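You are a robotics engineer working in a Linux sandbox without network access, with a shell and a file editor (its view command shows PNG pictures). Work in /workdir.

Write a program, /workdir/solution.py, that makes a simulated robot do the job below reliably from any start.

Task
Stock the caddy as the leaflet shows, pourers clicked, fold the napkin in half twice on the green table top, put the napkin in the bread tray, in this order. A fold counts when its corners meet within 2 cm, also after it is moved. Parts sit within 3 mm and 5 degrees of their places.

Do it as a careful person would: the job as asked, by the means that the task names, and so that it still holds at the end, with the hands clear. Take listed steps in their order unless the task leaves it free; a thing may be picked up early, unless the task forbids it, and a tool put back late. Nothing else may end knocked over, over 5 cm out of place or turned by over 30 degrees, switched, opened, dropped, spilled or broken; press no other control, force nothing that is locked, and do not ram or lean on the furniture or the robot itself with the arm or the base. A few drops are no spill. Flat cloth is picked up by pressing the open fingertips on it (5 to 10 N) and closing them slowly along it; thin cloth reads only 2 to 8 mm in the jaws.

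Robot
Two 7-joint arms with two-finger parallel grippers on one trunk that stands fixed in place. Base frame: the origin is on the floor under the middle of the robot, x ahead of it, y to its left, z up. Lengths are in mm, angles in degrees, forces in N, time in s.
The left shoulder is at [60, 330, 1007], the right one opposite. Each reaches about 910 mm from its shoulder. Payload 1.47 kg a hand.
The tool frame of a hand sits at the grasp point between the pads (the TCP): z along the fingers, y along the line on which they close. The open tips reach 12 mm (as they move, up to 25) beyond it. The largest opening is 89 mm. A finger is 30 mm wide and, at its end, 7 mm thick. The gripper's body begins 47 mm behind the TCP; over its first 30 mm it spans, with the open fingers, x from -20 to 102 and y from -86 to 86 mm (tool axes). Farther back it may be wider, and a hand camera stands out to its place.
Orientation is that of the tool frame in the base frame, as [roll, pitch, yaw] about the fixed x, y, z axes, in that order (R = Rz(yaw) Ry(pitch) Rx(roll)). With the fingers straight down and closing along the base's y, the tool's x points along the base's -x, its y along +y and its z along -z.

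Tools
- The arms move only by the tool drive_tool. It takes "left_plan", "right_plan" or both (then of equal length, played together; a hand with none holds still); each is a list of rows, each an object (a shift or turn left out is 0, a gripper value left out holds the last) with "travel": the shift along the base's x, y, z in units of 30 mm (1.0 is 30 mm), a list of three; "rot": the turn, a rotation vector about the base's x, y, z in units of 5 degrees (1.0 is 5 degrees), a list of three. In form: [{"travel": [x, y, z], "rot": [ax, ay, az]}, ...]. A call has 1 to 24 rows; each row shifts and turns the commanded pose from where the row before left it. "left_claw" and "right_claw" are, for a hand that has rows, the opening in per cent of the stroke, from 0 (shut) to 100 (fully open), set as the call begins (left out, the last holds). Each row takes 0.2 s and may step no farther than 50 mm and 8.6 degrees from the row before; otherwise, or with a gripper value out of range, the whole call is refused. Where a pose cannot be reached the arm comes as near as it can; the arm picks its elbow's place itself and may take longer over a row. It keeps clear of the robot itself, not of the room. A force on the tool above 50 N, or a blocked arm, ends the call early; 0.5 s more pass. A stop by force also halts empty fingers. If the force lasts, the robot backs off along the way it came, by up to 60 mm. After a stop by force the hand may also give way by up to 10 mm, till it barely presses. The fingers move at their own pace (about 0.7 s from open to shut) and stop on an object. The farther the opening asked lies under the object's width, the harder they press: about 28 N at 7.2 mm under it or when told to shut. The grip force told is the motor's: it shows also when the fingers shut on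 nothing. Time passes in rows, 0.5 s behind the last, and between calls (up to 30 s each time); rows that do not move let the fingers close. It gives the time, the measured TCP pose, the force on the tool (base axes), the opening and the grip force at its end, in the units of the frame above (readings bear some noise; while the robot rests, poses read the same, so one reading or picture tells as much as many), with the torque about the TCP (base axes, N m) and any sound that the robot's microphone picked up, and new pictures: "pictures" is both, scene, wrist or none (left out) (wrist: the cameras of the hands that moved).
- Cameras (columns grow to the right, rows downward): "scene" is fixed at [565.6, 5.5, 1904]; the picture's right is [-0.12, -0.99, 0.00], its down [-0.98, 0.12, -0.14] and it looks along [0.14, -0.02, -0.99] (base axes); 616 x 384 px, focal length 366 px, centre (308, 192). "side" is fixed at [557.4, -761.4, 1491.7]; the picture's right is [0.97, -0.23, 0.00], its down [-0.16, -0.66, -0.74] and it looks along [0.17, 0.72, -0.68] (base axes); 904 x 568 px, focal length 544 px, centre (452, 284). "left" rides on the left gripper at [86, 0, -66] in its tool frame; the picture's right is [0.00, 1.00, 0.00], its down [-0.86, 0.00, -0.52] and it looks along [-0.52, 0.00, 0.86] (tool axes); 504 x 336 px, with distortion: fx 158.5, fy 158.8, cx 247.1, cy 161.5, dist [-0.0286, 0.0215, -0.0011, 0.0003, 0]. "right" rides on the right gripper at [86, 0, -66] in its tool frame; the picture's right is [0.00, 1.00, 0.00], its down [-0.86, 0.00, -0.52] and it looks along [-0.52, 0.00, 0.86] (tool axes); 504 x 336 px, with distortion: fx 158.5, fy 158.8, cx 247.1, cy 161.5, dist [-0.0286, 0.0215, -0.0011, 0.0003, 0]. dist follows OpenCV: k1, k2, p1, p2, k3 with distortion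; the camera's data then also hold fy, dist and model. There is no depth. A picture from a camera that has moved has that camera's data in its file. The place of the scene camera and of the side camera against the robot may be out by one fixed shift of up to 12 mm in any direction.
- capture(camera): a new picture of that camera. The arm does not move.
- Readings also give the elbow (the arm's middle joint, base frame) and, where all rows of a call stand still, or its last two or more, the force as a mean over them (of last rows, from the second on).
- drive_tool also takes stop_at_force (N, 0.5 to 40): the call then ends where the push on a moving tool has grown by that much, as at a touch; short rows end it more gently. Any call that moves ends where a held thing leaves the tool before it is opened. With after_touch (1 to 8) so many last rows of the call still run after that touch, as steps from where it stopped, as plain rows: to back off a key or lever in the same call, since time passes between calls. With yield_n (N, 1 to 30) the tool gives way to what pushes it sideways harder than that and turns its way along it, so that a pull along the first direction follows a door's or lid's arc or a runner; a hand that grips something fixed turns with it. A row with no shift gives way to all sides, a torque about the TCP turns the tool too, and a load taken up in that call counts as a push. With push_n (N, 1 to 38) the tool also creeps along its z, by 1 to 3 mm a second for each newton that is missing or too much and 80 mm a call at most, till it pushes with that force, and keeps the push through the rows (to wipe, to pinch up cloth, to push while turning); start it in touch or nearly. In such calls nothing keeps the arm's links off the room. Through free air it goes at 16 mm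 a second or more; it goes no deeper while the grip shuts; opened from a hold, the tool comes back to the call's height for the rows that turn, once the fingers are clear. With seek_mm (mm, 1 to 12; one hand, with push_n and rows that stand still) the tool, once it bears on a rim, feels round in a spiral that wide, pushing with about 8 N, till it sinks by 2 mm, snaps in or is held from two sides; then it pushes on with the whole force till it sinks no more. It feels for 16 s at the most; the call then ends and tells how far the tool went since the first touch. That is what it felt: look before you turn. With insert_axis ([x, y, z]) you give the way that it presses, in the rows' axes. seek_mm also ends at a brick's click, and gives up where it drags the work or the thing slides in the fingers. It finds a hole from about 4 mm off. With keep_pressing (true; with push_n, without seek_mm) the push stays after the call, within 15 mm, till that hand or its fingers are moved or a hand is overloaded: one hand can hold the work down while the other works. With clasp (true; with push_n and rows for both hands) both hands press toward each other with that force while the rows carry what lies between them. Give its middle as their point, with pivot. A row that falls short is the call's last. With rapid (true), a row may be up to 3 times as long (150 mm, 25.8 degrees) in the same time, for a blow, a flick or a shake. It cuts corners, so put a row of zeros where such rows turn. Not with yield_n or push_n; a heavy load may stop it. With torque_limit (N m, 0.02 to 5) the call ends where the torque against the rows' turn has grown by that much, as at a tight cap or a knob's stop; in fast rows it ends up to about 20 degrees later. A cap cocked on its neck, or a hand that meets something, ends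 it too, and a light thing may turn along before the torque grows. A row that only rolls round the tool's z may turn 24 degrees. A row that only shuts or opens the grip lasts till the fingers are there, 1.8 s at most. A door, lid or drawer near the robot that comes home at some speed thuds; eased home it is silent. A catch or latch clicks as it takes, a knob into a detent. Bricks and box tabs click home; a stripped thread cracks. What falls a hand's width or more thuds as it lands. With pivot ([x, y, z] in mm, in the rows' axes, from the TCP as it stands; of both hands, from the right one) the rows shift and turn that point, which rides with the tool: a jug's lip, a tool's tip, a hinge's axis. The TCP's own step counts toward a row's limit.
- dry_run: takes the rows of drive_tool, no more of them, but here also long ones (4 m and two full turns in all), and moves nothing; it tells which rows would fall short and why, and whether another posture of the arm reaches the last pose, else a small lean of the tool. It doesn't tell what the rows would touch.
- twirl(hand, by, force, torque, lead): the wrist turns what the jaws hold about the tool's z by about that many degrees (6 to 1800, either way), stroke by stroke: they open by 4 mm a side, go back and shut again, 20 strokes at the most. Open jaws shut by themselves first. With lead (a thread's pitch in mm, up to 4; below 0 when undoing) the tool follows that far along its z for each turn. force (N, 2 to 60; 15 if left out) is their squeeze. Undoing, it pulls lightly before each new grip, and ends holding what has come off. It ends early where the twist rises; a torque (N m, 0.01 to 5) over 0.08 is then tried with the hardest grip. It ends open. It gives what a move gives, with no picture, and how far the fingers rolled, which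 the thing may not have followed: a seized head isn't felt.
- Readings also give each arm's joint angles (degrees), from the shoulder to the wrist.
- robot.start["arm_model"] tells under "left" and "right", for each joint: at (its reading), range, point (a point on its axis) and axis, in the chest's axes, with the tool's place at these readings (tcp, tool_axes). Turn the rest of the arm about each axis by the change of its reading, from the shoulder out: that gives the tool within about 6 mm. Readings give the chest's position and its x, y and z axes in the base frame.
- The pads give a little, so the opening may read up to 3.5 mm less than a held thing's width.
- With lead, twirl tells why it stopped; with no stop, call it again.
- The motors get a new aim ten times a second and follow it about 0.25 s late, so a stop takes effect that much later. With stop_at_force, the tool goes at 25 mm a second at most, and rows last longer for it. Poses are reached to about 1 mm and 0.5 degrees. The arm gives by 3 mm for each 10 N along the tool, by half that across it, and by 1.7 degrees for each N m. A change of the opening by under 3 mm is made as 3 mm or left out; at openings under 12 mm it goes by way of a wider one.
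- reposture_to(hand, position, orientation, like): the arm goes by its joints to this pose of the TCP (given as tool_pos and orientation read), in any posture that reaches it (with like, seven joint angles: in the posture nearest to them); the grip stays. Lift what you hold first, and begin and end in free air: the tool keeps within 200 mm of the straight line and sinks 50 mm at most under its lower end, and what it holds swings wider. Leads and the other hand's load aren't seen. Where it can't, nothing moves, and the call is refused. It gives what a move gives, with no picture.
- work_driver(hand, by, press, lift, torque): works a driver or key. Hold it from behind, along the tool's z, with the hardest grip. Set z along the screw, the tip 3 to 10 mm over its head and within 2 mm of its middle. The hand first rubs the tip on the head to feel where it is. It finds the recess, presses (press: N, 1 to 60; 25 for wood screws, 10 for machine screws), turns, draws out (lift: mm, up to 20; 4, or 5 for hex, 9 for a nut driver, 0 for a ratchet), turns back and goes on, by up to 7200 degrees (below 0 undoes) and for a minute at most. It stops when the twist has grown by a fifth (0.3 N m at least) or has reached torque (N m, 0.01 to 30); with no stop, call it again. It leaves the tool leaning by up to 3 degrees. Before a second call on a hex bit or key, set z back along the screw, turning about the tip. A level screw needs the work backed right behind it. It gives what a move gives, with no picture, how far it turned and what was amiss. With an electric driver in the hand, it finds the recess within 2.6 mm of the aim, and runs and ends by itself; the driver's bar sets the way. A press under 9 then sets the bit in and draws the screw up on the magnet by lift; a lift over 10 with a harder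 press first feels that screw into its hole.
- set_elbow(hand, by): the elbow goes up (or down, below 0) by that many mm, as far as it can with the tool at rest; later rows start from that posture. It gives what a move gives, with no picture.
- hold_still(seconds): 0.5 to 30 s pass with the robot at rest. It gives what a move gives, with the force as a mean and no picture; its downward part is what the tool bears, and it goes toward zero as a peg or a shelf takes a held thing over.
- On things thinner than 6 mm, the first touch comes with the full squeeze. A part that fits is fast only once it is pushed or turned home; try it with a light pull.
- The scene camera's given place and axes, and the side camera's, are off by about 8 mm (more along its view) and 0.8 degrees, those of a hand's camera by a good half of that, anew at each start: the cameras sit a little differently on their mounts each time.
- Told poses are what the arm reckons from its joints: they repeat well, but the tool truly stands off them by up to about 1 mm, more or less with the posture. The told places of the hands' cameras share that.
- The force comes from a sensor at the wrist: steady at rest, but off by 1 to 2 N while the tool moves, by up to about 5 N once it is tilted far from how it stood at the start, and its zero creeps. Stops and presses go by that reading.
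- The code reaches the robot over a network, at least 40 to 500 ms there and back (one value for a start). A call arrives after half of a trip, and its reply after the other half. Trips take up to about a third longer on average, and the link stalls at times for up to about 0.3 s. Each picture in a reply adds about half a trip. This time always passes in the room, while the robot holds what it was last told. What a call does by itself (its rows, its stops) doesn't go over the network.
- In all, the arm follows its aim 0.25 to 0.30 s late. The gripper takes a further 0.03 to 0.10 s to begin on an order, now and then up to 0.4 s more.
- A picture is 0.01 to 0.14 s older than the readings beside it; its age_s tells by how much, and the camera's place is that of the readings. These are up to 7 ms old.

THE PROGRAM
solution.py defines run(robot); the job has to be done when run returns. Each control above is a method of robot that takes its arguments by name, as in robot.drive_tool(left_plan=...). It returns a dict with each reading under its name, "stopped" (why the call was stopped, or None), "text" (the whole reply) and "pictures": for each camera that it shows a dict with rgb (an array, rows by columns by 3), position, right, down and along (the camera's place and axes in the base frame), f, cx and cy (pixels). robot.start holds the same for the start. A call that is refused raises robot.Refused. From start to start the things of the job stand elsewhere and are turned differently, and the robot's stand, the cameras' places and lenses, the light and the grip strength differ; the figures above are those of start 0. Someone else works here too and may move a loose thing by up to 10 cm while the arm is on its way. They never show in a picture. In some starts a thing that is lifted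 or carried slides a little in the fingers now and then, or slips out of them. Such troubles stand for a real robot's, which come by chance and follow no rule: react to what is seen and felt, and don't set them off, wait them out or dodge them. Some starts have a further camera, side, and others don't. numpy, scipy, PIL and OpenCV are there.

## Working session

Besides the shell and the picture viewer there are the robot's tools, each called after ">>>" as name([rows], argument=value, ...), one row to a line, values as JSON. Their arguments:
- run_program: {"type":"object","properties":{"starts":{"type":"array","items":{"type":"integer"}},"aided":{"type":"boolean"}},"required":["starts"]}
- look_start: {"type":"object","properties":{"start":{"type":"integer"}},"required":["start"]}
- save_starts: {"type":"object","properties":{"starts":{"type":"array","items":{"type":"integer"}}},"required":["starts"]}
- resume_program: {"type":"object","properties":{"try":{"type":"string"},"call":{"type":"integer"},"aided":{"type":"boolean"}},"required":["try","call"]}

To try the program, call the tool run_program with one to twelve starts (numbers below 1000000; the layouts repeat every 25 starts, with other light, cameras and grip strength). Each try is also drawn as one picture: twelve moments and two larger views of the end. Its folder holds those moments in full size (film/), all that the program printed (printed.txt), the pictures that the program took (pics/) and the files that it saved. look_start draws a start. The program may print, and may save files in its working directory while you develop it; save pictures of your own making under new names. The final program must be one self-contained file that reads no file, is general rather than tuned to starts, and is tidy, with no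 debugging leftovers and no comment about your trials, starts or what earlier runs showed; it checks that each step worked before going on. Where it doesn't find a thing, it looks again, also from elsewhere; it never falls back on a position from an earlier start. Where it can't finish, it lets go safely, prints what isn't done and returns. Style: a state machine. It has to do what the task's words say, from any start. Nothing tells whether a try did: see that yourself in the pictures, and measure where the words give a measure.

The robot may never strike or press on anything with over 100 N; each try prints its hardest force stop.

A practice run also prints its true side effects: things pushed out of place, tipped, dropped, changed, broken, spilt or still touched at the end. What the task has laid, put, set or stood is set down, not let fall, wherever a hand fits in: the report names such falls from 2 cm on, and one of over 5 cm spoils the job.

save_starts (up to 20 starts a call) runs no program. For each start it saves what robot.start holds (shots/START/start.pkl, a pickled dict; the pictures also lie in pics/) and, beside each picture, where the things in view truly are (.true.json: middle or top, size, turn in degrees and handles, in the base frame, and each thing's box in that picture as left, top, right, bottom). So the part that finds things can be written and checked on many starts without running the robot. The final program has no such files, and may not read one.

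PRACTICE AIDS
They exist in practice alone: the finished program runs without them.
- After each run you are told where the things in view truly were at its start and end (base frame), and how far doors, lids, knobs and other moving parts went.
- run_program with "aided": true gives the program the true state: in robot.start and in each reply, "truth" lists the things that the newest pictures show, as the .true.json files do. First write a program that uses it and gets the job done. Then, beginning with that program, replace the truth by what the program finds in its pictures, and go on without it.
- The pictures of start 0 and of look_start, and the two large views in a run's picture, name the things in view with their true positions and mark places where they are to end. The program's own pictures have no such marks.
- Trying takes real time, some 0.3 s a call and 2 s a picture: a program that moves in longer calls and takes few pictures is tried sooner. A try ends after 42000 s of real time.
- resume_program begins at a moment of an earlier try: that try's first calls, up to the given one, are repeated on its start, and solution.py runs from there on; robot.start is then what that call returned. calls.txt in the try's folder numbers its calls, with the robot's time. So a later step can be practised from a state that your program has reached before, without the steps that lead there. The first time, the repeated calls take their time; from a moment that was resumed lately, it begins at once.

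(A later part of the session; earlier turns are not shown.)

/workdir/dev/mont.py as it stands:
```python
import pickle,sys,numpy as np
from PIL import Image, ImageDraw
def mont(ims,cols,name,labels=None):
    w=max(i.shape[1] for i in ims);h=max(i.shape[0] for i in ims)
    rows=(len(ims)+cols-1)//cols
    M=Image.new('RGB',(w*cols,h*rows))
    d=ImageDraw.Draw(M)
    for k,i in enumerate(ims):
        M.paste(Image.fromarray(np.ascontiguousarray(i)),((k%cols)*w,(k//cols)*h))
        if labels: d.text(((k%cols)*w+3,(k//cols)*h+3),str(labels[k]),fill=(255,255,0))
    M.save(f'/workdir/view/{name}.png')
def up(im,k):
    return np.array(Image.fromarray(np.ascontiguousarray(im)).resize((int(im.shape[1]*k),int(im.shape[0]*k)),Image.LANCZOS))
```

```bash
cd /workdir; cat src/c_vision.py
```

```text
# ---------------------------------------------------------------- pictures

# log(R/G), log(B/G) and log(G) against the table's green, and the spread of each
COLOURS = {
    "green": ((0.0, 0.0, -0.1), (0.07, 0.07, 0.30)),
    "yellow": ((0.37, -1.0, 0.15), (0.10, 0.30, 0.35)),
    "red": ((0.72, 0.17, -1.0), (0.20, 0.10, 0.40)),
    "blue": ((-0.25, 0.62, -0.6), (0.20, 0.17, 0.35)),
    "wood": ((0.54, -0.25, -0.3), (0.11, 0.11, 0.40)),
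    "white": ((0.22, 0.13, 0.30), (0.07, 0.07, 0.35)),
    "black": ((0.17, 0.12, -1.1), (0.10, 0.10, 0.35)),
}


def sample(image, pixels):
    pixels = np.asarray(pixels, np.float32)
    return cv2.remap(image, pixels[..., 0], pixels[..., 1], cv2.INTER_LINEAR, borderMode=cv2.BORDER_REPLICATE)


def disc(radius):
    size = 2 * int(round(radius)) + 1
    return cv2.getStructuringElement(cv2.MORPH_ELLIPSE, (size, size))


def box_corners(middle, half):
    return middle + half * np.array(list(itertools.product((-1, 1), repeat=3)))


class View:
    """A hand camera's picture. The mount is that camera's shift and turn against its told pose."""

    def __init__(self, picture, mount, tool, gap):
        u, _, vt = np.linalg.svd(np.column_stack([picture["right"], picture["down"], picture["along"]]))
        self.told = Pose(picture["position"], u @ vt)
        self.focal = vec(picture["f"], picture.get("fy", picture["f"]))
        self.centre = vec(picture["cx"], picture["cy"]) - 0.5
        self.dist = np.array(picture.get("dist", np.zeros(5)), float)
        self.tool, self.gap = tool, gap
        self.set_mount(mount)
        rgb = np.asarray(picture["rgb"], np.float32) + 4
        self.size = vec(rgb.shape[1], rgb.shape[0])
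        red, green, blue = cv2.split(rgb)
        table = (green > 1.05 * red) & (green > 1.03 * blue) & (green > 50)
        self.tone = rgb / np.median(rgb[table] if table.any() else rgb.reshape(-1, 3), axis=0)

    def set_mount(self, mount):
        self.pose = self.told @ Pose(mount[:3], Rotation.from_rotvec(mount[3:], degrees=True).as_matrix())

    @cached_property
    def colours(self):
        """For each colour, how surely each pixel has it."""
        red, green, blue = cv2.split(np.log(cv2.GaussianBlur(self.tone, (0, 0), 0.6)))
        shade = np.dstack([red - green, blue - green, green])
        odds = [(1 + (((shade - np.float32(mean)) / np.float32(spread)) ** 2).sum(2) / 4) ** -4
                for mean, spread in COLOURS.values()]
        return dict(zip(COLOURS, odds / sum(odds)))

    def colour(self, names):
        return sum(self.colours[name] for name in names.split())

    @cached_property
    def contrast(self):
        """Brightness and two colour differences, in which edges are sought."""
        red, green, blue = cv2.split(self.tone)
        return np.dstack([green, 2 * (red - green), 2 * (blue - green)])

    @cached_property
    def grain(self):
        """The direction and the clearness of the edge at each pixel, whichever of its sides is the lighter."""
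        smooth = cv2.GaussianBlur(np.sqrt(self.tone), (0, 0), 0.8)
        x, y = cv2.Sobel(smooth, -1, 1, 0), cv2.Sobel(smooth, -1, 0, 1)
        xx, xy, yy = (x * x).sum(2), (x * y).sum(2), (y * y).sum(2)
        return np.dstack([xx - yy, 2 * xy]) / (xx + yy + 0.0225)[..., None]

    def project(self, points):
        local = self.pose.local(points)
        depth = np.maximum(local[..., 2], 0.3 * np.linalg.norm(local, axis=-1))
        x, y = local[..., 0] / depth, local[..., 1] / depth
        k1, k2, p1, p2, k3 = self.dist
        rr = x * x + y * y
        gain = 1 + rr * (k1 + rr * (k2 + rr * k3))
        return self.centre + self.focal * np.stack([x * gain + 2 * p1 * x * y + p2 * (rr + 2 * x * x),
                                                    y * gain + p1 * (rr + 2 * y * y) + 2 * p2 * x * y], -1)

    def across(self, points, ways):
        """The picture's directions across lines that run those ways."""
        return unit(self.project(points + ways) - self.project(points))[:, ::-1] * (1, -1)

    def inside(self, pixels, margin=3):
        return ((pixels > margin) & (pixels < self.size - 1 - margin)).all(-1)

    def cover(self, hulls, grow=0):
        """The pixels that those convex bodies take up."""
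        mask = np.zeros(self.tone.shape[:2], np.uint8)
        for hull in hulls:
            cv2.fillConvexPoly(mask, cv2.convexHull(np.round(self.project(hull) * 8).astype(np.int32)), 1, shift=3)
        return cv2.dilate(mask, disc(grow)) > 0

    def hand(self):
        """The pixels that the camera's own hand takes up."""
        return self.cover([self.tool.apply(box_corners(middle, half)) for middle, half in zip(*hand_boxes(self.gap))
                           if abs(middle[0]) < 1 and middle[2] > -100], 3)

    def hidden(self, parts):
        return self.hand() | self.cover([hull for part in parts for hull in part.hulls()], 2)

    def rim(self, hulls):
        """Points on the outline of a group of convex bodies, and the outward direction in the picture at each."""
        rings = []
        for hull in hulls:
            pixels = self.project(hull).astype(np.float32)
            order = cv2.convexHull(pixels, returnPoints=False).ravel()
            rings.append((hull[np.r_[order, order[0]]], pixels[np.r_[order, order[0]]]))
        points, normals = [], []
        for ring, pixels in rings:
            length = np.r_[0, np.cumsum(np.linalg.norm(np.diff(pixels, axis=0), axis=1))]
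            stops = np.linspace(0, length[-1], int(np.clip(length[-1] / 1.5, 16, 120)), endpoint=False)
            spots = np.column_stack([np.interp(stops, length, column) for column in ring.T])
            here = self.project(spots)
            outward = unit(np.roll(here, -1, 0) - np.roll(here, 1, 0))[:, ::-1] * (1, -1)
            others = [other for _, other in rings if other is not pixels]
            free = [all(cv2.pointPolygonTest(other, tuple(pixel), False) < 0 for other in others)
                    for pixel in here + 1.5 * outward]
            points.append(spots[free])
            normals.append(outward[free])
        return np.vstack(points), np.vstack(normals)

    def edges(self, pixels, normals, reach):
        """The clearest edge across each pixel, within reach: where it lies and how strong it is."""
        steps = np.arange(-reach - 1, reach + 1.01, 0.25)
        lines = pixels[:, None] + steps[:, None] * normals[:, None]
        sideways = (normals[:, ::-1] * (1, -1))[:, None]
        profile = sum(sample(self.contrast, lines + k * sideways) for k in (-0.8, 0, 0.8)) / 3
        slope = np.linalg.norm(profile[:, 6:] - profile[:, :-6], axis=2)
        steps = steps[3:-3]
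        peaks = (slope[:, 1:-1] >= slope[:, :-2]) & (slope[:, 1:-1] > slope[:, 2:])
        merit = peaks * np.sqrt(slope[:, 1:-1]) * np.exp(-0.5 * (steps[1:-1] / reach) ** 2)
        best, rows = merit.argmax(1) + 1, np.arange(len(pixels))
        before, peak, after = (slope[rows, best + k] for k in (-1, 0, 1))
        fine = np.clip((before - after) / np.minimum(before - 2 * peak + after, -1e-9), -1, 1) / 8
        return pixels + (steps[best] + fine)[:, None] * normals, peak * peaks.any(1)


def fit_edges(sights, place, start, spread, reaches):
    """Draws a model's edges onto those of the pictures.

    A sight is a view, the pixels to leave out, and a function that gives the edges seen of a model at a pose,
    as points and directions across them. place(x) gives that pose for each sight. The unknowns x keep near
    their start by their spread. Returns x, the number of edge points that agree and the number in sight.
    """
    x = np.array(start, float)
    for reach in reaches:
        matches, strong = [], []
        for (view, mask, trace), pose in zip(sights, place(x)):
            points, normals = trace(view, pose)
            pixels = view.project(points)
            clear = view.inside(pixels) & (sample(mask.view(np.uint8), pixels[None])[0] == 0)
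            found, strength = view.edges(pixels, normals, reach)
            weight = np.clip(strength / 0.15 - 0.3, 0, 1)
            matches.append((view, pose.local(points[clear]), found[clear], (normals * weight[:, None])[clear]))
            strong += list(weight[clear] > 0.2)

        def misfit(y):
            return np.concatenate([((view.project(moved.apply(points)) - found) * across).sum(1)
                                   for (view, points, found, across), moved in zip(matches, place(y))]
                                  + [0.3 * (y - start) / spread])

        result = least_squares(misfit, x, loss="cauchy", f_scale=max(0.3, reach / 5), max_nfev=12, xtol=1e-5)
        x = result.x
    return x, int(np.sum(np.abs(result.fun[:-len(x)])[strong] < 0.8)) if strong else 0, len(strong)


class Chart:
    """A grid over a level stretch, onto which pictures are laid."""

    def __init__(self, low, high, cell):
        self.cell = cell
        self.grid = np.stack(np.meshgrid(*(np.arange(a, b, cell) for a, b in zip(low, high))), -1)

    def lay(self, view, image, z):
        pixels = view.project(np.dstack([self.grid, np.full(self.grid.shape[:2], z)]))
        return sample(np.float32(image), pixels) * view.inside(pixels)

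    def place(self, cells):
        return self.grid[0, 0] + self.cell * np.asarray(cells, float)

    def cells(self, points):
        return (points[..., :2] - self.grid[0, 0]) / self.cell


# ---------------------------------------------------------------- finding the caddy

# Straight runs of a finger's outline, from the middle of its pad's front edge, in the tool's axes.
FINGER_OUTLINE = (((-15, 0.6, -30), (-15, 0.6, -3)), ((-12, 0.6, 0), (12, 0.6, 0)),
                  ((15, 3, 0.2), (15, 7, 0.2)), ((15, 8, -2), (15, 8, -10)))


def caddy_edges(view, caddy):
    """The rims of the wells, and those edges of the top that stand out against the table."""
    ring = circle(36)
    points = [vec(x, y, 0) + r * ring for x, y, r in WELLS.values()]
    outward = [ring] * len(WELLS)
    eye, half = caddy.local(view.pose.p), CADDY_SIZE * (0.5, 0.5, 0)
    for side in (vec(1, 0, 0), vec(-1, 0, 0), vec(0, 1, 0), vec(0, -1, 0)):
        drop = 0 if side @ (eye - side * half) < 0 else CADDY_SIZE[2]
        points.append((side + np.outer(np.linspace(-0.9, 0.9, 24), np.cross(UP, side))) * (half + 0.3) - drop * UP)
        outward.append(np.tile(side, (24, 1)))
    points, outward = caddy.apply(np.vstack(points)), np.vstack(outward) @ caddy.R.T
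    return points, view.across(points, np.cross(UP, outward))


def finger_edges(view, tool):
    """The outline of the fingertips."""
    corner = vec(0, view.gap / 2, tip_reach(view.gap))
    runs = [np.linspace(a, b, 12) + corner for a, b in FINGER_OUTLINE]
    points = np.vstack([run * (1, side, 1) for run in runs for side in (1, -1)])
    ways = np.vstack([np.tile(unit(run[-1] - run[0]) * (1, side, 1), (len(run), 1))
                      for run in runs for side in (1, -1)])
    return tool.apply(points), view.across(tool.apply(points), ways @ tool.R.T)


def fit_caddy(view, caddy, parts=(), reaches=(4, 2.5, 1.5)):
    """The caddy's pose near the given one, the edge points that agree and those that could be seen."""
    def place(x):
        return [standing(caddy.p + vec(x[:2], 0), caddy.yaw + x[2])]
    x, agree, seen = fit_edges([(view, view.hidden(parts), caddy_edges)], place, np.zeros(3), vec(3, 3, 2), reaches)
    return place(x)[0], agree, seen


def wooden_blocks(view, z, chart):
    """The middle, the short and the long side and the short side's heading of each wide wooden patch."""
    wood = np.uint8(chart.lay(view, view.colour("wood"), z) > 0.5)
    wood = cv2.morphologyEx(cv2.morphologyEx(wood, cv2.MORPH_CLOSE, disc(12 / chart.cell)),
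                            cv2.MORPH_OPEN, disc(25 / chart.cell))
    for contour in cv2.findContours(wood, cv2.RETR_EXTERNAL, cv2.CHAIN_APPROX_NONE)[0]:
        middle, (a, b), angle = cv2.minAreaRect(contour)
        yield chart.place(middle), min(a, b) * chart.cell, max(a, b) * chart.cell, angle + 90 * (a > b)


def find_caddy(view, z, parts=(), z_known=True):
    """The caddy's pose from one picture, or None. Where z is only a guess, the caddy's size corrects it."""
    best, most = None, 80
    for middle, short, long, heading in wooden_blocks(view, z, Chart((380, -700), (1100, 500), 2.0)):
        scale = CADDY_SIZE[1] / long
        if abs(math.log(scale)) < 0.3 and 0.55 < short / long < 0.85:
            top = view.pose.p + (1 if z_known else scale) * (vec(middle, z) - view.pose.p)
            for yaw in (heading, heading + 180):
                caddy, agree, _ = fit_caddy(view, standing(top, yaw), parts, (5, 3, 2, 1.5))
                if agree > most:
                    best, most = caddy, agree
    return best


def track_caddy(view, caddy, parts):
    """The caddy's pose now, sought ever farther from where it stood; None if the picture doesn't settle it."""
    def fit(start):
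        moved = [Part(part.kind, start @ caddy.inverse() @ part.pose) if part.seated else part for part in parts]
        return fit_caddy(view, start, moved)

    pose, agree, seen = fit(caddy)
    if seen < 60:
        return None
    if agree < 0.8 * seen:
        shifts = np.vstack([np.zeros(3), 5 * circle(6), 11 * circle(12)])
        pose, agree, seen = max((fit(caddy.shifted(shift)) for shift in shifts), key=lambda result: result[1])
    return pose if agree > max(0.65 * seen, 55) else find_caddy(view, caddy.p[2], parts)


def calibrate(views, caddy, spread):
    """Fits the camera's mount to the caddy, whose x, y, z and yaw are free by their spread, and to the fingers."""
    def place(x):
        for view in views:
            view.set_mount(x[:6])
        return [standing(caddy.p + x[6:9], caddy.yaw + x[9])] * len(views) + [view.tool for view in views]

    sights, spread = [(view, view.hand(), caddy_edges) for view in views], vec(5, 5, 8, 0.6, 0.6, 0.6, spread)
    x = fit_edges(sights, place, np.zeros(10), spread, (6, 5, 4, 2.5))[0]
    sights += [(view, view.cover([]), finger_edges) for view in views]
    x, agree, seen = fit_edges(sights, place, x, spread, (6, 5, 4, 2.5, 2, 1.5))
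    return x[:6], place(x)[0], agree / max(seen, 1)


# ---------------------------------------------------------------- finding the parts

WITHIN_REACH = ((440, -660), (940, 300))
# In the order in which they are sought: slices of each part as z, radius and the colours that may cover it.
MARKS = {
    "oil bottle": ((6, 21, "yellow"), (55, 21, "yellow"), (95, 7, "yellow")),
    "vinegar bottle": ((6, 21, "red"), (55, 21, "red"), (95, 7, "red")),
    "toothpick pot": ((4, 14, "blue"), (20, 14, "blue"), (33, 14, "blue wood")),
    "table number": ((5, 9, "wood"), (25, 7, "wood"), (54, 7, "wood")),
    "salt shaker": ((5, 17, "white"), (35, 17, "white"), (62, 13, "white")),
    "pepper shaker": ((5, 17, "black white"), (35, 17, "black white"), (62, 13, "white")),
    "number stand": ((17, 14, "white"), (119, 5, "white")),
    "toothpick cover": ((33, 16, "white"),),
    "pourer": ((3, 11, "black"), (13, 11, "black white")),
}
# Glossy flanks mirror the table and toothpicks are ragged, so only these pieces show a clean outline.
CLEAN_PIECES = {
    "number stand": Shape((((17, 14), (9, 20)), ((5.6, 119), (5.6, 120)))),
    "toothpick cover": Shape((((17.2, 32), (17.2, 33)),)),
    "toothpick pot": Shape((((15, 0), (15, 36)),)),
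    "pepper shaker": Shape((((15, 55), (15, 62), (11, 65)),)),
    "vinegar bottle": Shape((((20.5, 0), (22, 45), (22, 62), (20.5, 68), (17, 75), (7.5, 84)), BOTTLE.pieces[1])),
}


def clean_hulls(part):
    if part.inverted:
        return [hull - part.shape.height * UP + UP for hull in CLEAN_PIECES[part.kind].hulls()]
    return (part.shape if part.fallen else CLEAN_PIECES.get(part.kind, part.shape)).hulls()


def in_front(view, part, others):
    """Those of the others that may hide the part."""
    def distance(thing):
        return np.linalg.norm((thing.pose.p - view.pose.p)[:2])
    return [other for other in others if other is not part
            and other.top[2] > part.pose.p[2] + 30 and distance(other) < distance(part) + 10]


def fit_part(views, part, others, spread=(3, 3, 0.01), reaches=(4, 2.5, 1.5, 1.5)):
    """The part's pose near its present one, and the share of its outline that the pictures bear out."""
    hulls = clean_hulls(part)

    def place(x):
        return [Pose(part.pose.p + x[:3], spin("z", x[3]) @ part.pose.R)] * len(views)

    def trace(view, pose):
        return view.rim([pose.apply(hull) for hull in hulls])

    x, agree, seen = fit_edges([(view, view.hidden(in_front(view, part, others)), trace) for view in views], place,
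                               np.zeros(4), vec(spread, 10 if part.shape.plate or part.fallen else 0.01), reaches)
    return place(x)[0], agree / max(seen, 20)


def likeness(view, part, others, names=None):
    """The share of the part's place in the picture that has those colours, or its own; None if little shows."""
    marks = MARKS[part.kind]
    hulls = [part.pose.apply(hull) for hull in clean_hulls(part)]
    mask = view.cover(hulls) & ~view.hidden(in_front(view, part, others))
    return view.colour(names or marks[len(marks) // 2][2])[mask].mean() if mask.sum() > 60 else None


def grip_likeness(first, view, shape, held):
    """How well the edges of a held part lie as they did in the first picture, up to 1."""
    skin = shape.skin(0.7)
    skin = skin[np.abs(skin[:, 1]) < shape.width / 2 - 1.5] * vec(1.04, 1, 1)
    skin = skin[np.argsort(np.linalg.norm((first.tool @ held).apply(skin) - first.pose.p, axis=1))]
    pixels, nearest = np.unique(np.round(first.project((first.tool @ held).apply(skin))), axis=0, return_index=True)
    slides = np.array(list(itertools.product((-0.8, 0, 0.8), (0,), (0, -1, -2))))
    before = sample(first.grain, pixels[None])
    after = sample(view.grain, view.project((view.tool @ held).apply(skin[nearest] + slides[:, None])))
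    return np.max((after * before).sum((1, 2)) / np.sqrt((after ** 2).sum((1, 2)) * (before ** 2).sum() + 1e-9))


def open_ground(view, table, known):
    """The pixels in which a loose part may be sought: not the hand, not a known part, nothing large.

    What has rolled onto the napkin and isn't white is left in.
    """
    kernel = disc(42 * view.focal[0] / (view.pose.p[2] - table))
    green, white = view.colour("green") > 0.5, view.colour("white") > 0.5
    top = np.zeros(green.shape, np.uint8)
    bare = cv2.findNonZero(cv2.morphologyEx(np.uint8(green), cv2.MORPH_OPEN, disc(6)))
    if bare is not None:
        cv2.fillConvexPoly(top, cv2.convexHull(bare), 1)
    napkin = cv2.dilate(cv2.morphologyEx(top & white, cv2.MORPH_OPEN, kernel), kernel) & top
    large = cv2.morphologyEx(np.uint8(~green), cv2.MORPH_OPEN, kernel) & (white | (napkin == 0))
    return ~view.hidden(known) & (cv2.dilate(large, disc(2)) == 0)


def darkness(views, part, z):
    """The share of black among the black and white of a shaker, at that height over its foot."""
    black = white = 1.0
    band = part.pose.apply(np.vstack([14 * circle(16) + (z + k) * UP for k in (-3, 3)]))
    for view in views:
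        flank = view.cover([band]) & ~view.hand()
        black += view.colour("black")[flank].sum()
        white += view.colour("white")[flank].sum() / 2
    return black / (black + white)


def right_shaker(views, part):
    """False where a shaker's foot is too dark for the salt, or no darker than the pepper's cap."""
    if part.shape is not SHAKER:
        return True
    foot, cap = darkness(views, part, 5), darkness(views, part, 59)
    return foot > max(0.25, cap) if part.kind == "pepper shaker" else foot < 0.25


def candidates(views, grounds, kind, table, chart):
    """The places at which the pictures agree best on an upright part of that kind, with their scores."""
    score = 0
    for z, radius, names in MARKS[kind]:
        kernel = np.float32(disc(radius / chart.cell))
        votes, voters = (cv2.filter2D(sum(chart.lay(view, vote(view) * ground, table + z)
                                          for view, ground in zip(views, grounds)), -1, kernel / kernel.sum())
                         for vote in (lambda view: 2 * view.colour(names) - 1, lambda view: 1))
        score = score + votes / (voters + 0.7) / len(MARKS[kind])
    for _ in range(3):
        _, best, _, cell = cv2.minMaxLoc(score)
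        if best > 0.15:
            yield best, vec(chart.place(cell), table)
        score = score * (np.linalg.norm(chart.grid - chart.place(cell), axis=2) > 25)


def find_upright(views, grounds, kind, levels, chart, others):
    """The part of that kind that stands at one of those levels, or None."""
    best, most = None, 1.05
    for score, place in itertools.chain(*(candidates(views, grounds, kind, level, chart) for level in levels)):
        part = Part(kind, standing(place))
        if part.shape.plate:
            part = max((Part(kind, standing(place, yaw)) for yaw in range(-90, 90, 10)),
                       key=lambda turned: sum(likeness(view, turned, others) or 0 for view in views))
        part.pose, share = fit_part(views, part, others)
        if score + 1.5 * share > most and right_shaker(views, part):
            best, most = part, score + 1.5 * share
    return best


def all_colours(kind):
    """The colours in which a part may show, with its shaded side."""
    return " ".join({"black", *(name for *_, names in MARKS[kind] for name in names.split())})


def lying_candidates(views, grounds, kind, level, chart):
    """The ways of lying in which a part of that kind best fills a patch of its colours."""
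    z = lying(kind, 0, level * UP).middle[2]
    votes, voters = (sum(chart.lay(view, vote(view) * ground, z) for view, ground in zip(views, grounds))
                     for vote in (lambda view: view.colour(all_colours(kind)), lambda view: 1))
    headings, scores = range(0, 360, 6), []
    for heading in headings:
        inside = np.zeros((51, 51), np.uint8)
        for hull in lying(kind, heading, np.zeros(3)).hulls():
            cv2.fillConvexPoly(inside, cv2.convexHull(np.int32(8 * (hull[:, :2] / chart.cell + 25))), 1, shift=3)
        own, beside = (cv2.filter2D(votes, -1, kernel) / (cv2.filter2D(voters, -1, kernel) + 0.3)
                       for kernel in (mask / mask.sum() for mask in (inside, cv2.dilate(inside, disc(2)) - inside)))
        scores.append(own - beside)
    scores = np.array(scores)
    for _ in range(7):
        turn, row, column = np.unravel_index(scores.argmax(), scores.shape)
        if scores.max() > 0.25:
            yield from (lying(kind, headings[turn] + flip, vec(chart.grid[row, column], level)) for flip in (0, 180))
        scores = scores * (np.linalg.norm(chart.grid - chart.grid[row, column], axis=2) > 35)


def filling(views, grounds, part):
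    """How exactly the part fills a patch of its colours, up to 1."""
    filled, area = 0.0, 30.0
    for view, ground in zip(views, grounds):
        colour = view.colour(all_colours(part.kind))
        core = view.cover([part.pose.apply(hull) for hull in clean_hulls(part)]) & ground
        beside = view.cover(part.hulls(), 14) & ~view.cover(part.hulls(), 1) & ground
        filled += colour[core].sum()
        area += core.sum() + colour[beside].sum()
    return filled / area


def find_any_way(views, grounds, kind, levels, chart, others):
    """The part of that kind that stands at one of those levels or lies on the first, or None."""
    best, most = None, 1.0
    for part in filter(None, [find_upright(views, grounds, kind, levels, chart, others),
                              *lying_candidates(views, grounds, kind, levels[0], chart)]):
        part.pose, share = fit_part(views, part, others)
        merit = share + filling(views, grounds, part)
        if merit > most and right_shaker(views, part):
            best, most = part, merit
    return best


def cover_pose(view, cover):
    """Tells from straight above how the cover rests.

    Its top is smooth. Its flank shows streaks along the axis, and a groove near the mouth. Its inside is neither.
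    """
    place = vec(cover.middle[:2], cover.floor)
    face = view.cover([place + cover.shape.height * UP + 13 * circle(16)])
    shade = cv2.GaussianBlur(np.log(view.tone[..., 1]), (0, 0), 0.8)
    slope = np.column_stack([*np.nonzero(face), np.ones(face.sum())])
    if np.std(shade[face] - slope @ np.linalg.lstsq(slope, shade[face], rcond=None)[0]) < 0.09:
        return standing(place)
    streaks = view.grain[face].mean(0)
    if np.linalg.norm(streaks) < 0.3:
        return resting(cover.kind, spin("y", 180), place).pose
    heading = bearing(view.pose.R @ towards(bearing(streaks) / 2 + 90))
    pose = fit_part([view], lying(cover.kind, heading, place), [])[0]
    arc = cover.shape.radius * circle(48)[18:31]
    rings = [sample(shade, view.project(pose.apply(arc + z * UP))[None]).mean() for z in range(2, 32)]
    dips = np.convolve(rings, (1, 0, 0, -2, 0, 0, 1), "valid")
    return pose if dips[:7].max() > dips[-7:].max() else pose @ Pose(cover.shape.height * UP, spin("x", 180))


def survey(views, caddy, wanted, known, find):
    """Finds parts of the wanted kinds on the table. A kind that isn't seen is left out."""
    table, chart = caddy.p[2] - CADDY_SIZE[2], Chart(*WITHIN_REACH, 3.0)
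    grounds = [open_ground(view, table, known) for view in views]
    found = []
    for kind in sorted(wanted, key=list(MARKS).index):
        part = find(views, grounds, kind, [table], chart, known + found)
        if part and not over_caddy(caddy, part):
            found.append(part)
            grounds = [ground & ~view.cover(part.hulls(), 2) for view, ground in zip(views, grounds)]
    return found


def find_on_caddy(views, caddy, kind, known):
    """The part of that kind that rests on the caddy's top or stands in a well, or None."""
    chart = Chart(caddy.p[:2] - CADDY_SIZE[:2] / 2 - 15, caddy.p[:2] + CADDY_SIZE[:2] / 2 + 15, 3.0)
    part = find_any_way(views, [~view.hidden(known) for view in views], kind,
                        [caddy.p[2], caddy.p[2] - WELL_DEPTH], chart, known)
    return part if part and over_caddy(caddy, part) else None


def still_there(views, part, others):
    pose, share = fit_part(views, part, others)
    return share > 0.45 and np.linalg.norm(pose.p - part.pose.p) < 4


def find_closely(views, caddy, part, others):
    """How a part rests at about its known place, by pictures of which the first is from straight above; or None."""
    grounds = [~view.hidden(others) if over_caddy(caddy, part) else open_ground(view, part.floor, others)
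               for view in views]
    chart = Chart(part.middle[:2] - 90, part.middle[:2] + 90, 2.5)
    found = find_any_way(views, grounds, part.kind, [part.floor], chart, others)
    if found and found.kind == "toothpick cover":
        found.pose = cover_pose(views[0], found)
        found.pose = fit_part(views, found, others)[0]
    return found


def bare_spots(views, table, known, centre):
    """A few places with bare table round them, the roomiest first, at an easy distance from the centre."""
    chart = Chart(*WITHIN_REACH, 6.0)
    clear = [~view.hidden(known) for view in views]
    green, seen = (sum(chart.lay(view, vote(view) * mask, table) for view, mask in zip(views, clear))
                   for vote in (lambda view: view.colour("green"), lambda view: 1))
    room = cv2.distanceTransform(np.uint8(green > 0.5 * seen + 0.1), cv2.DIST_L2, 5) * chart.cell
    worth = np.minimum(room, 90) - np.maximum(np.abs(np.linalg.norm(chart.grid - centre[:2], axis=2) - 590) - 30, 0)
    spots = []
    while len(spots) < 5 and worth.max() > 35:
        spots.append(vec(chart.place(cv2.minMaxLoc(worth)[3]), table))
        worth = worth * (np.linalg.norm(chart.grid - spots[-1][:2], axis=2) > 50)
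    return spots
```

```bash
cd /workdir && cat dev/lib.py dev/m2.py; ls runs/032_start183/pics/*.png | sed 's/.*\///; s/.png//; s/_right/r/; s/_left/l/' | tr '\n' ' '; echo; ls runs/032_start184/pics/*.png | sed 's/.*\///; s/.png//; s/_right/r/; s/_left/l/' | tr '\n' ' '; echo; sed -n '165,264p' runs/032_start183/calls.txt | sed 's/ s drive_tool/d/; s/ s capture/C/; s/ s reposture_to/R/' | tr '\n' ';'; ls runs/032_start183/pics | head -4; cat runs/032_start183/pics/$(ls runs/032_start183/pics | grep json | tail -1)
```

```text
import glob,pickle,json,sys,time
src=''.join(open(f).read() for f in sorted(glob.glob('/workdir/src/[a-z]_*.py')))
exec(compile(src,'src','exec'))
np.set_printoptions(precision=2,suppress=True,linewidth=160)
def true_parts(truth):
    out=[]
    for t in truth:
        if t['name'] in SHAPES and 'centre' in t:
            out.append(Part(t['name'],standing(vec(t['centre'][:2],t['foot_top_z'][0]),wrap(t['yaw']+90,180))))
    return out
def layout(s):
    seen={}
    for f in glob.glob(f'/workdir/shots/{s%25}/pics/*.true.json'):
        T=json.load(open(f)); T=T if isinstance(T,list) else T.get('things',T)
        for t in T:
            if 'centre' in t: seen[(t['name'],tuple(t['centre']))]=t
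    return list(seen.values())
sys.path.insert(0,'/workdir/dev')
from mont import mont,up
def load(run):
    S=pickle.load(open(glob.glob(f'/workdir/runs/{run}')[0]+'/explore.pkl','rb')); return {s[0]:s for s in S}
def view_of(s,mount=np.zeros(6)):
    tag,h,r,l=s[:4]
    return View(r['pictures'][h],mount,Pose(l[h+'_tool_pos'],spin('xyz',l[h+'_orientation'])),l[h+'_finger_gap'])
RUNS=['010_start0','010_start1','010_start2','010_start5','010_start8','010_start14','009_start9','009_start3']
def shots(run): return pickle.load(open(glob.glob(f'/workdir/runs/{run}')[0]+'/explore.pkl','rb'))
import sys,glob; sys.path.insert(0,'/workdir/dev')
import cv2,numpy as np
from mont import *
ims=[];tt=[]
for run,idx in eval(sys.argv[1]):
    P=sorted(glob.glob(f'/workdir/runs/{run}/pics/*.png'))
    for i in idx:
        ims.append(cv2.imread(P[i])[...,::-1]); tt.append(f'{run} {i} {P[i].split("/")[-1]}')
mont(ims,3,'a',tt)
000l 000r 000_scene 000_side 005r 007r 010r 012r 014r 019l 021l 024l 030r 032r 035r 037r 039r 044r 048r 053r 057r 060r 071r 074r 076r 079r 085r 089r 093r 103r 106r 108r 111r 117r 120r 124r 134r 136r 139r 142r 148r 151r 154r 165r 167r 169r 172r 178r 181r 185r 205r 207r 211r 215r 220r 223r 226r 247r 249r 263r 265r 279r 282r 296r 298r 
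000l 000r 000_scene 000_side 005r 007r 010r 012r 015r 019l 021l 023l 030r 032r 034r 037r 039r 044r 047r 049r 051r 054r 056r 061r 065r 070r 074r 078r 089r 091r 094r 097r 103r 107r 117r 120r 126r 129r 133r 143r 146r 148r 151r 157r 160r 163r 173r 176r 178r 181r 187r 190r 193r 203r 205r 208r 211r 217r 220r 224r 242r 244r 247r 250r 255r 258r 262r 273r 275r 279r 282r 287r 291r 294r 304r 306r 310r 313r 318r 321r 325r 334r 336r 341r 343r 345r 347r 349r 353r 355r 358r 360r 362r 364r 368r 370r 372r 375r 377r 381r 383r 385r 387r 389r 392r 396r 398r 400r 402r 404r 408r 411r 413r 415r 417r 419r 423r 425r 427r 429r 432r 436r 438r 440r 442r 444r 446r 451r 453r 455r 457r 459r 463r 465r 467r 469r 472r 474r 478r 480r 482r 484r 486r 490r 493r 495r 497r 499r 501r 
165 226.5d;166 228.1d;167 229.4d;168 230.5d;169 232.3d;170 233.6d;171 234.8d;172 236.2d;173 237.4d;174 239.6d;175 241.1d;176 241.2C;177 242.7d;178 242.9C;179 244.3d;180 246.1R;181 248.1d;182 248.3C;183 249.0 s dry_run;184 252.7d;185 252.8C;186 254.3d;187 255.4d;188 256.4d;189 257.3d;190 257.4C;191 258.8d;192 259.6d;193 259.7C;194 264.6d;195 265.7d;196 265.9C;197 269.0d;198 269.9d;199 270.7d;200 272.6d;201 274.7d;202 275.6d;203 276.6d;204 277.9d;205 278.9d;206 280.1d;207 281.4d;208 282.7d;209 284.4d;210 285.7d;211 286.8d;212 287.8d;213 289.9d;214 292.0d;215 292.1C;216 293.8d;217 293.9C;218 297.1d;219 298.4d;220 300.2d;221 301.6d;222 302.9d;223 304.1d;224 305.8d;225 307.1d;226 308.1d;227 309.2d;228 311.1d;229 312.9d;230 313.1C;231 314.8d;232 314.9C;233 317.5d;234 318.6d;235 319.6d;236 321.2d;237 322.5d;238 323.8d;239 325.5d;240 326.8d;241 327.9d;242 328.9d;243 330.9d;244 333.6d;245 333.7C;246 336.0d;247 336.1C;248 338.6d;249 339.6d;250 340.7d;251 342.0d;252 343.3d;253 344.5d;254 346.3d;255 347.5d;256 348.7d;257 349.8d;258 352.4d;259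 354.3d;260 354.5C;261 356.2d;262 356.3C;263 358.9d;264 360.2d;000_left.json
000_left.png
000_right.json
000_right.png
{"position": [732.1, -284.1, 1067.3], "right": [0.0042, -1.0, -0.003], "down": [-1.0, -0.0043, 0.0047], "along": [-0.0047, 0.003, -1.0], "f": 158.5, "cx": 247.1, "cy": 161.5, "fy": 158.8, "dist": [-0.0286, 0.0215, -0.0011, 0.0003, 0], "model": "radial", "age_s": 0.024}
```

```bash
cd /workdir && python3 - <<'EOF'
import cv2,numpy as np
t=[]
for n in (215,220,223,226,247,249,296,298):
    im=cv2.imread(f'runs/032_start183/pics/{n}_right.png')[110:300,150:345]
    im=cv2.resize(im,None,fx=2,fy=2,interpolation=cv2.INTER_CUBIC)
    cv2.putText(im,str(n),(5,22),0,0.6,(0,255,255),2); t.append(im)
cv2.imwrite('view/a.png',np.vstack([np.hstack(t[:4]),np.hstack(t[4:])]))
t=[]
for n in (336,341,345,347,349,353):
    im=cv2.imread(f'runs/032_start184/pics/{n}_right.png')
    cv2.putText(im,str(n),(5,22),0,0.6,(0,255,255),2); t.append(im)
cv2.imwrite('view/b.png',np.vstack([np.hstack(t[:3]),np.hstack(t[3:])]))
EOF
cat src/d_arms.py; cat dev/recon.py
```

```text
# ---------------------------------------------------------------- the arms

STROKE = 89.0
PAD_WIDTH, PAD_LENGTH = 30.0, 37.0
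CAMERA_IN_TOOL = vec(86, 0, -66)
LEVEL_TILT = 31.0          # the tilt at which a hand camera looks straight down
SHOULDERS = {"left": vec(60, 330, 1007), "right": vec(60, -330, 1007)}
WRIST_BACK, WRIST_OFFSET, ARM_LENGTH = 300.0, 76.0, 625.0
EASY_POSTURE = [0, -5, 0, 105, 0, 75, 0]
GIVE = 1.0                 # how far the aim lies beyond the tool, in mm for each N that it pushes with
SPLAY = 0.13               # the share of that by which the tool creeps outwards under a downward push


def facing(heading, tilt):
    """Fingers down, their tips and the camera swung towards the heading."""
    return spin("z", heading) @ spin("y", -tilt) @ np.diag([1.0, -1.0, -1.0])


def tip_reach(gap):
    """How far the fingertips stand beyond the TCP; they swing on 55 mm links."""
    return math.sqrt(55.0 ** 2 - (gap / 2 - 9) ** 2) - 30.3


def camera_at(place, heading=0.0, tilt=LEVEL_TILT):
    R = facing(heading, tilt)
    return Pose(place - R @ CAMERA_IN_TOOL, R)


def rest_pose(hand):
    return Pose(vec(480, SHOULDERS[hand][1], 1080), facing(0, 0))


def hand_boxes(gap):
    """The hand as boxes in the tool frame: their middles and half sizes."""
    tip, face = tip_reach(gap), gap / 2
    boxes = [(-22, 22, -45, 45, -75, -47), (-38, 38, -52, 52, -210, -75), (-58, -36, -20, 20, -138, -88),
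             (70, 108, -15, 15, -98, -58), (35, 85, -8, 8, -140, -80)]
    for inner, outer, back, front in ((face, face + 7, tip - 12, tip), (face, face + 11, tip - 38, tip - 12),
                                      (face, face + 19, tip - 47, tip - 38), (face, face + 33, tip - 61, tip - 47),
                                      (20, max(face + 41, 55), -100, tip - 61)):
        boxes += [(-15, 15, inner, outer, back, front), (-15, 15, -outer, -inner, back, front)]
    boxes = np.array(boxes, float).reshape(-1, 3, 2)
    return boxes.mean(2), np.ptp(boxes, axis=2) / 2


class Arms:
    """Moves the hands along straight legs, always from their measured poses."""

    def __init__(self, robot):
        self.robot = robot
        self.reply = robot.start
        self.mounts = {hand: np.zeros(6) for hand in SHOULDERS}
        self.clicked = False

    def pose(self, hand):
        return Pose(self.reply[hand + "_tool_pos"], spin("xyz", self.reply[hand + "_orientation"]))

    def gap(self, hand):
        return self.reply[hand + "_finger_gap"]

    def force(self, hand):
        return np.array(self.reply[hand + "_ft_force"], float)

    def rows(self, ways, step, turn):
        rows = {hand: [] for hand in ways}
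        here = {hand: self.pose(hand) for hand in ways}
        for poses in zip(*ways.values()):
            legs = {hand: (to.p - here[hand].p, turn_between(here[hand].R, to.R))
                    for hand, to in zip(ways, poses)}
            count = max(1, *(math.ceil(max(np.linalg.norm(shift) / step, np.linalg.norm(rot) / turn))
                             for shift, rot in legs.values()))
            for hand, (shift, rot) in legs.items():
                rows[hand] += [{"travel": (shift / count / 30).tolist(), "rot": (rot / count / 5).tolist()}] * count
            here = dict(zip(ways, poses))
        return rows

    def drive(self, rows, gap=None, **options):
        claws = {} if gap is None else {hand + "_claw": float(np.clip(100 * gap / STROKE, 0, 100)) for hand in rows}
        for first in range(0, len(next(iter(rows.values()))), 24):
            plans = {hand + "_plan": plan[first:first + 24] for hand, plan in rows.items()}
            self.reply = self.robot.drive_tool(**plans, **claws, **options)
            self.clicked |= any(sound in str(self.reply.get("heard")) for sound in ("snap", "click"))
            if self.reply["stopped"]:
                break
        return self.reply["stopped"]

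    def move_both(self, ways, step=45.0, turn=8.0, **options):
        """Gives the reason for which the move was stopped, or None."""
        return self.drive(self.rows(ways, step, turn), **options)

    def move(self, hand, *poses, **options):
        return self.move_both({hand: poses}, **options)

    def shift(self, hand, by, **options):
        return self.move(hand, self.pose(hand).shifted(by), **options)

    def stay(self, *hands, rows=1, **options):
        return self.drive({hand: [{"travel": [0, 0, 0]}] * rows for hand in hands}, **options)

    def reached(self, hand, pose, within=4.0):
        return np.linalg.norm(pose.p - self.pose(hand).p) < within

    def settle(self, hand, pose):
        """Takes up what the last move left over."""
        for _ in range(2):
            if self.reached(hand, pose, 0.3) and np.linalg.norm(turn_between(self.pose(hand).R, pose.R)) < 0.3:
                break
            self.move(hand, pose)

    def downwards(self, hand):
        """The way to push so that the tool presses straight down."""
        return unit(-UP - SPLAY * towards(bearing(self.pose(hand).p - SHOULDERS[hand])))

    def ease(self, hand, rise=0.0):
        """Takes the push off what the tool bears on, and rises by that much."""
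        self.shift(hand, rise * UP - max(0.0, self.force(hand)[2] - 1) * GIVE * self.downwards(hand), step=10)

    def can_reach(self, hand, *poses):
        reply = self.robot.dry_run(**{hand + "_plan": self.rows({hand: poses}, 2000, 360)[hand]})
        return "fall short" not in reply["text"]

    def look(self, hand, *poses, **options):
        """A picture from the last of the poses, taken at rest."""
        rows = self.rows({hand: poses}, 45.0, 8.0)[hand]
        if self.drive({hand: rows + [{"travel": [0, 0, 0]}]}, **options):
            self.stay(hand)
        picture = self.robot.capture(camera=hand)["pictures"][hand]
        return View(picture, self.mounts[hand], self.pose(hand), self.gap(hand))

    def wound_up(self, hand):
        """Whether the arm has drifted from its easy posture, so that its joints may run to their ends."""
        angles = self.reply[hand + "_joint angles"]
        return (np.abs(angles[::2]) > (35, 35, 120, 120)).any() or angles[1] < -30 or angles[3] < 30 or angles[5] < -10

    def reposture(self, hand, pose=None, like=EASY_POSTURE):
        """Goes by the joints. Where that way is refused, the elbow first comes half way round, higher up."""
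        def go(to, angles):
            try:
                self.reply = self.robot.reposture_to(
                    hand=hand, position=to.p.tolist(), like=list(angles),
                    orientation=Rotation.from_matrix(to.R).as_euler("xyz", degrees=True).tolist())
            except self.robot.Refused:
                return False
            return True

        pose = pose or rest_pose(hand)
        for tries in range(4):
            if go(pose, like):
                return
            now = np.array(self.reply[hand + "_joint angles"], float)
            halfway = (now + (np.array(like) - now) * vec([0.5] * 6, 0)).tolist()
            if not go(self.pose(hand).shifted(30 * UP), halfway) or tries > 1:
                self.move(hand, self.pose(hand).blend(rest_pose(hand), 0.5))
        raise Trouble(f"could not bring the {hand} arm into posture")


"""recon.py RUN -> dev/_state_RUN.py : Folding state at the last `take`, from the saved pictures"""
exec(open('/workdir/dev/lib.py').read())
run=sys.argv[1]; P=sorted(glob.glob(f'/workdir/runs/{run}/pics/*.png'))
def view(f,mount=np.zeros(6)):
    j=json.load(open(f[:-3]+'json')); j=dict(j.get('camera',j) if isinstance(j.get('camera'),dict) else j); j['rgb']=cv2.imread(f)[...,::-1]
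    u,_,vt=np.linalg.svd(np.column_stack([j['right'],j['down'],j['along']])); cam=Pose(j['position'],u@vt)
    a=np.radians(31); C=Pose(CAMERA_IN_TOOL,np.column_stack([(0,1,0),(-np.cos(a),0,-np.sin(a)),(-np.sin(a),0,np.cos(a))]))
    return View(j,mount,cam@C.inverse(),88.8)
R=[f for f in P if 'right' in f]; L=[f for f in P if 'left' in f]
R=[f for f in R if not f.split('/')[-1].startswith('000')]; L=[f for f in L if not f.split('/')[-1].startswith('000')]
V=[view(f) for f in R[:5]]; caddy=find_caddy(V[0],762,z_known=False); mr,caddy,sh=calibrate(V,caddy,(20,20,20,5))
ml,_,sh2=calibrate([view(f) for f in L[:3]],caddy,(0.3,0.3,0.01,0.05)); table=caddy.p[2]-22
edge=find_table_edge(view(L[3],ml),table); tray=find_tray(view(L[4],ml),table)
tr=tray.apply(np.column_stack([CORNERS,np.zeros(4)])*TRAY_SIZE/2); c=edge.local(caddy_skin(caddy))[:,1].max(); lane=min(c+222,(c+edge.local(tr)[:,1].min())/2)
k=max(i for i,f in enumerate(L) if abs(view(f).pose.p[2]-table-280)<6); cloth=find_cloth(view(L[k],ml),edge,table+5,edge.yaw)
F=Folding(None,None); F.edge,F.lane,F.cloth,F.folds=edge,lane,cloth,2
first=(cloth.pose.p.tolist(),cloth.pose.yaw)
for f in L[k+1:-2]:
    cloth.pose=F.goal(); cloth.pose=follow_cloth(view(f,ml),edge,cloth); print(f[-12:],edge.local(cloth.pose.apply(cloth.corners)).round(1).tolist())
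tray=find_tray(view(L[-2],ml),table); print(sh,sh2,edge.p,tray.p,tray.yaw,cloth.size,lane)
open(f'/workdir/dev/_state_{run}.py','w').write(f'''
def restore(robot):
    arms=Arms(robot); st=Stocking(arms); f=Folding(arms,st)
    arms.mounts=dict(right=vec({mr.tolist()}),left=vec({ml.tolist()})); st.caddy=standing({caddy.p.tolist()},{caddy.yaw})
    f.edge=standing({edge.p.tolist()},{edge.yaw}); f.folds=2; f.side=344; f.lane={lane}; f.tray=standing({tray.p.tolist()},{tray.yaw})
    f.cloth=Cloth(standing({cloth.pose.p.tolist()},{cloth.pose.yaw}),np.array({cloth.outline.round(1).tolist()}),np.array({cloth.corners.tolist()}))
    return f
''')
```

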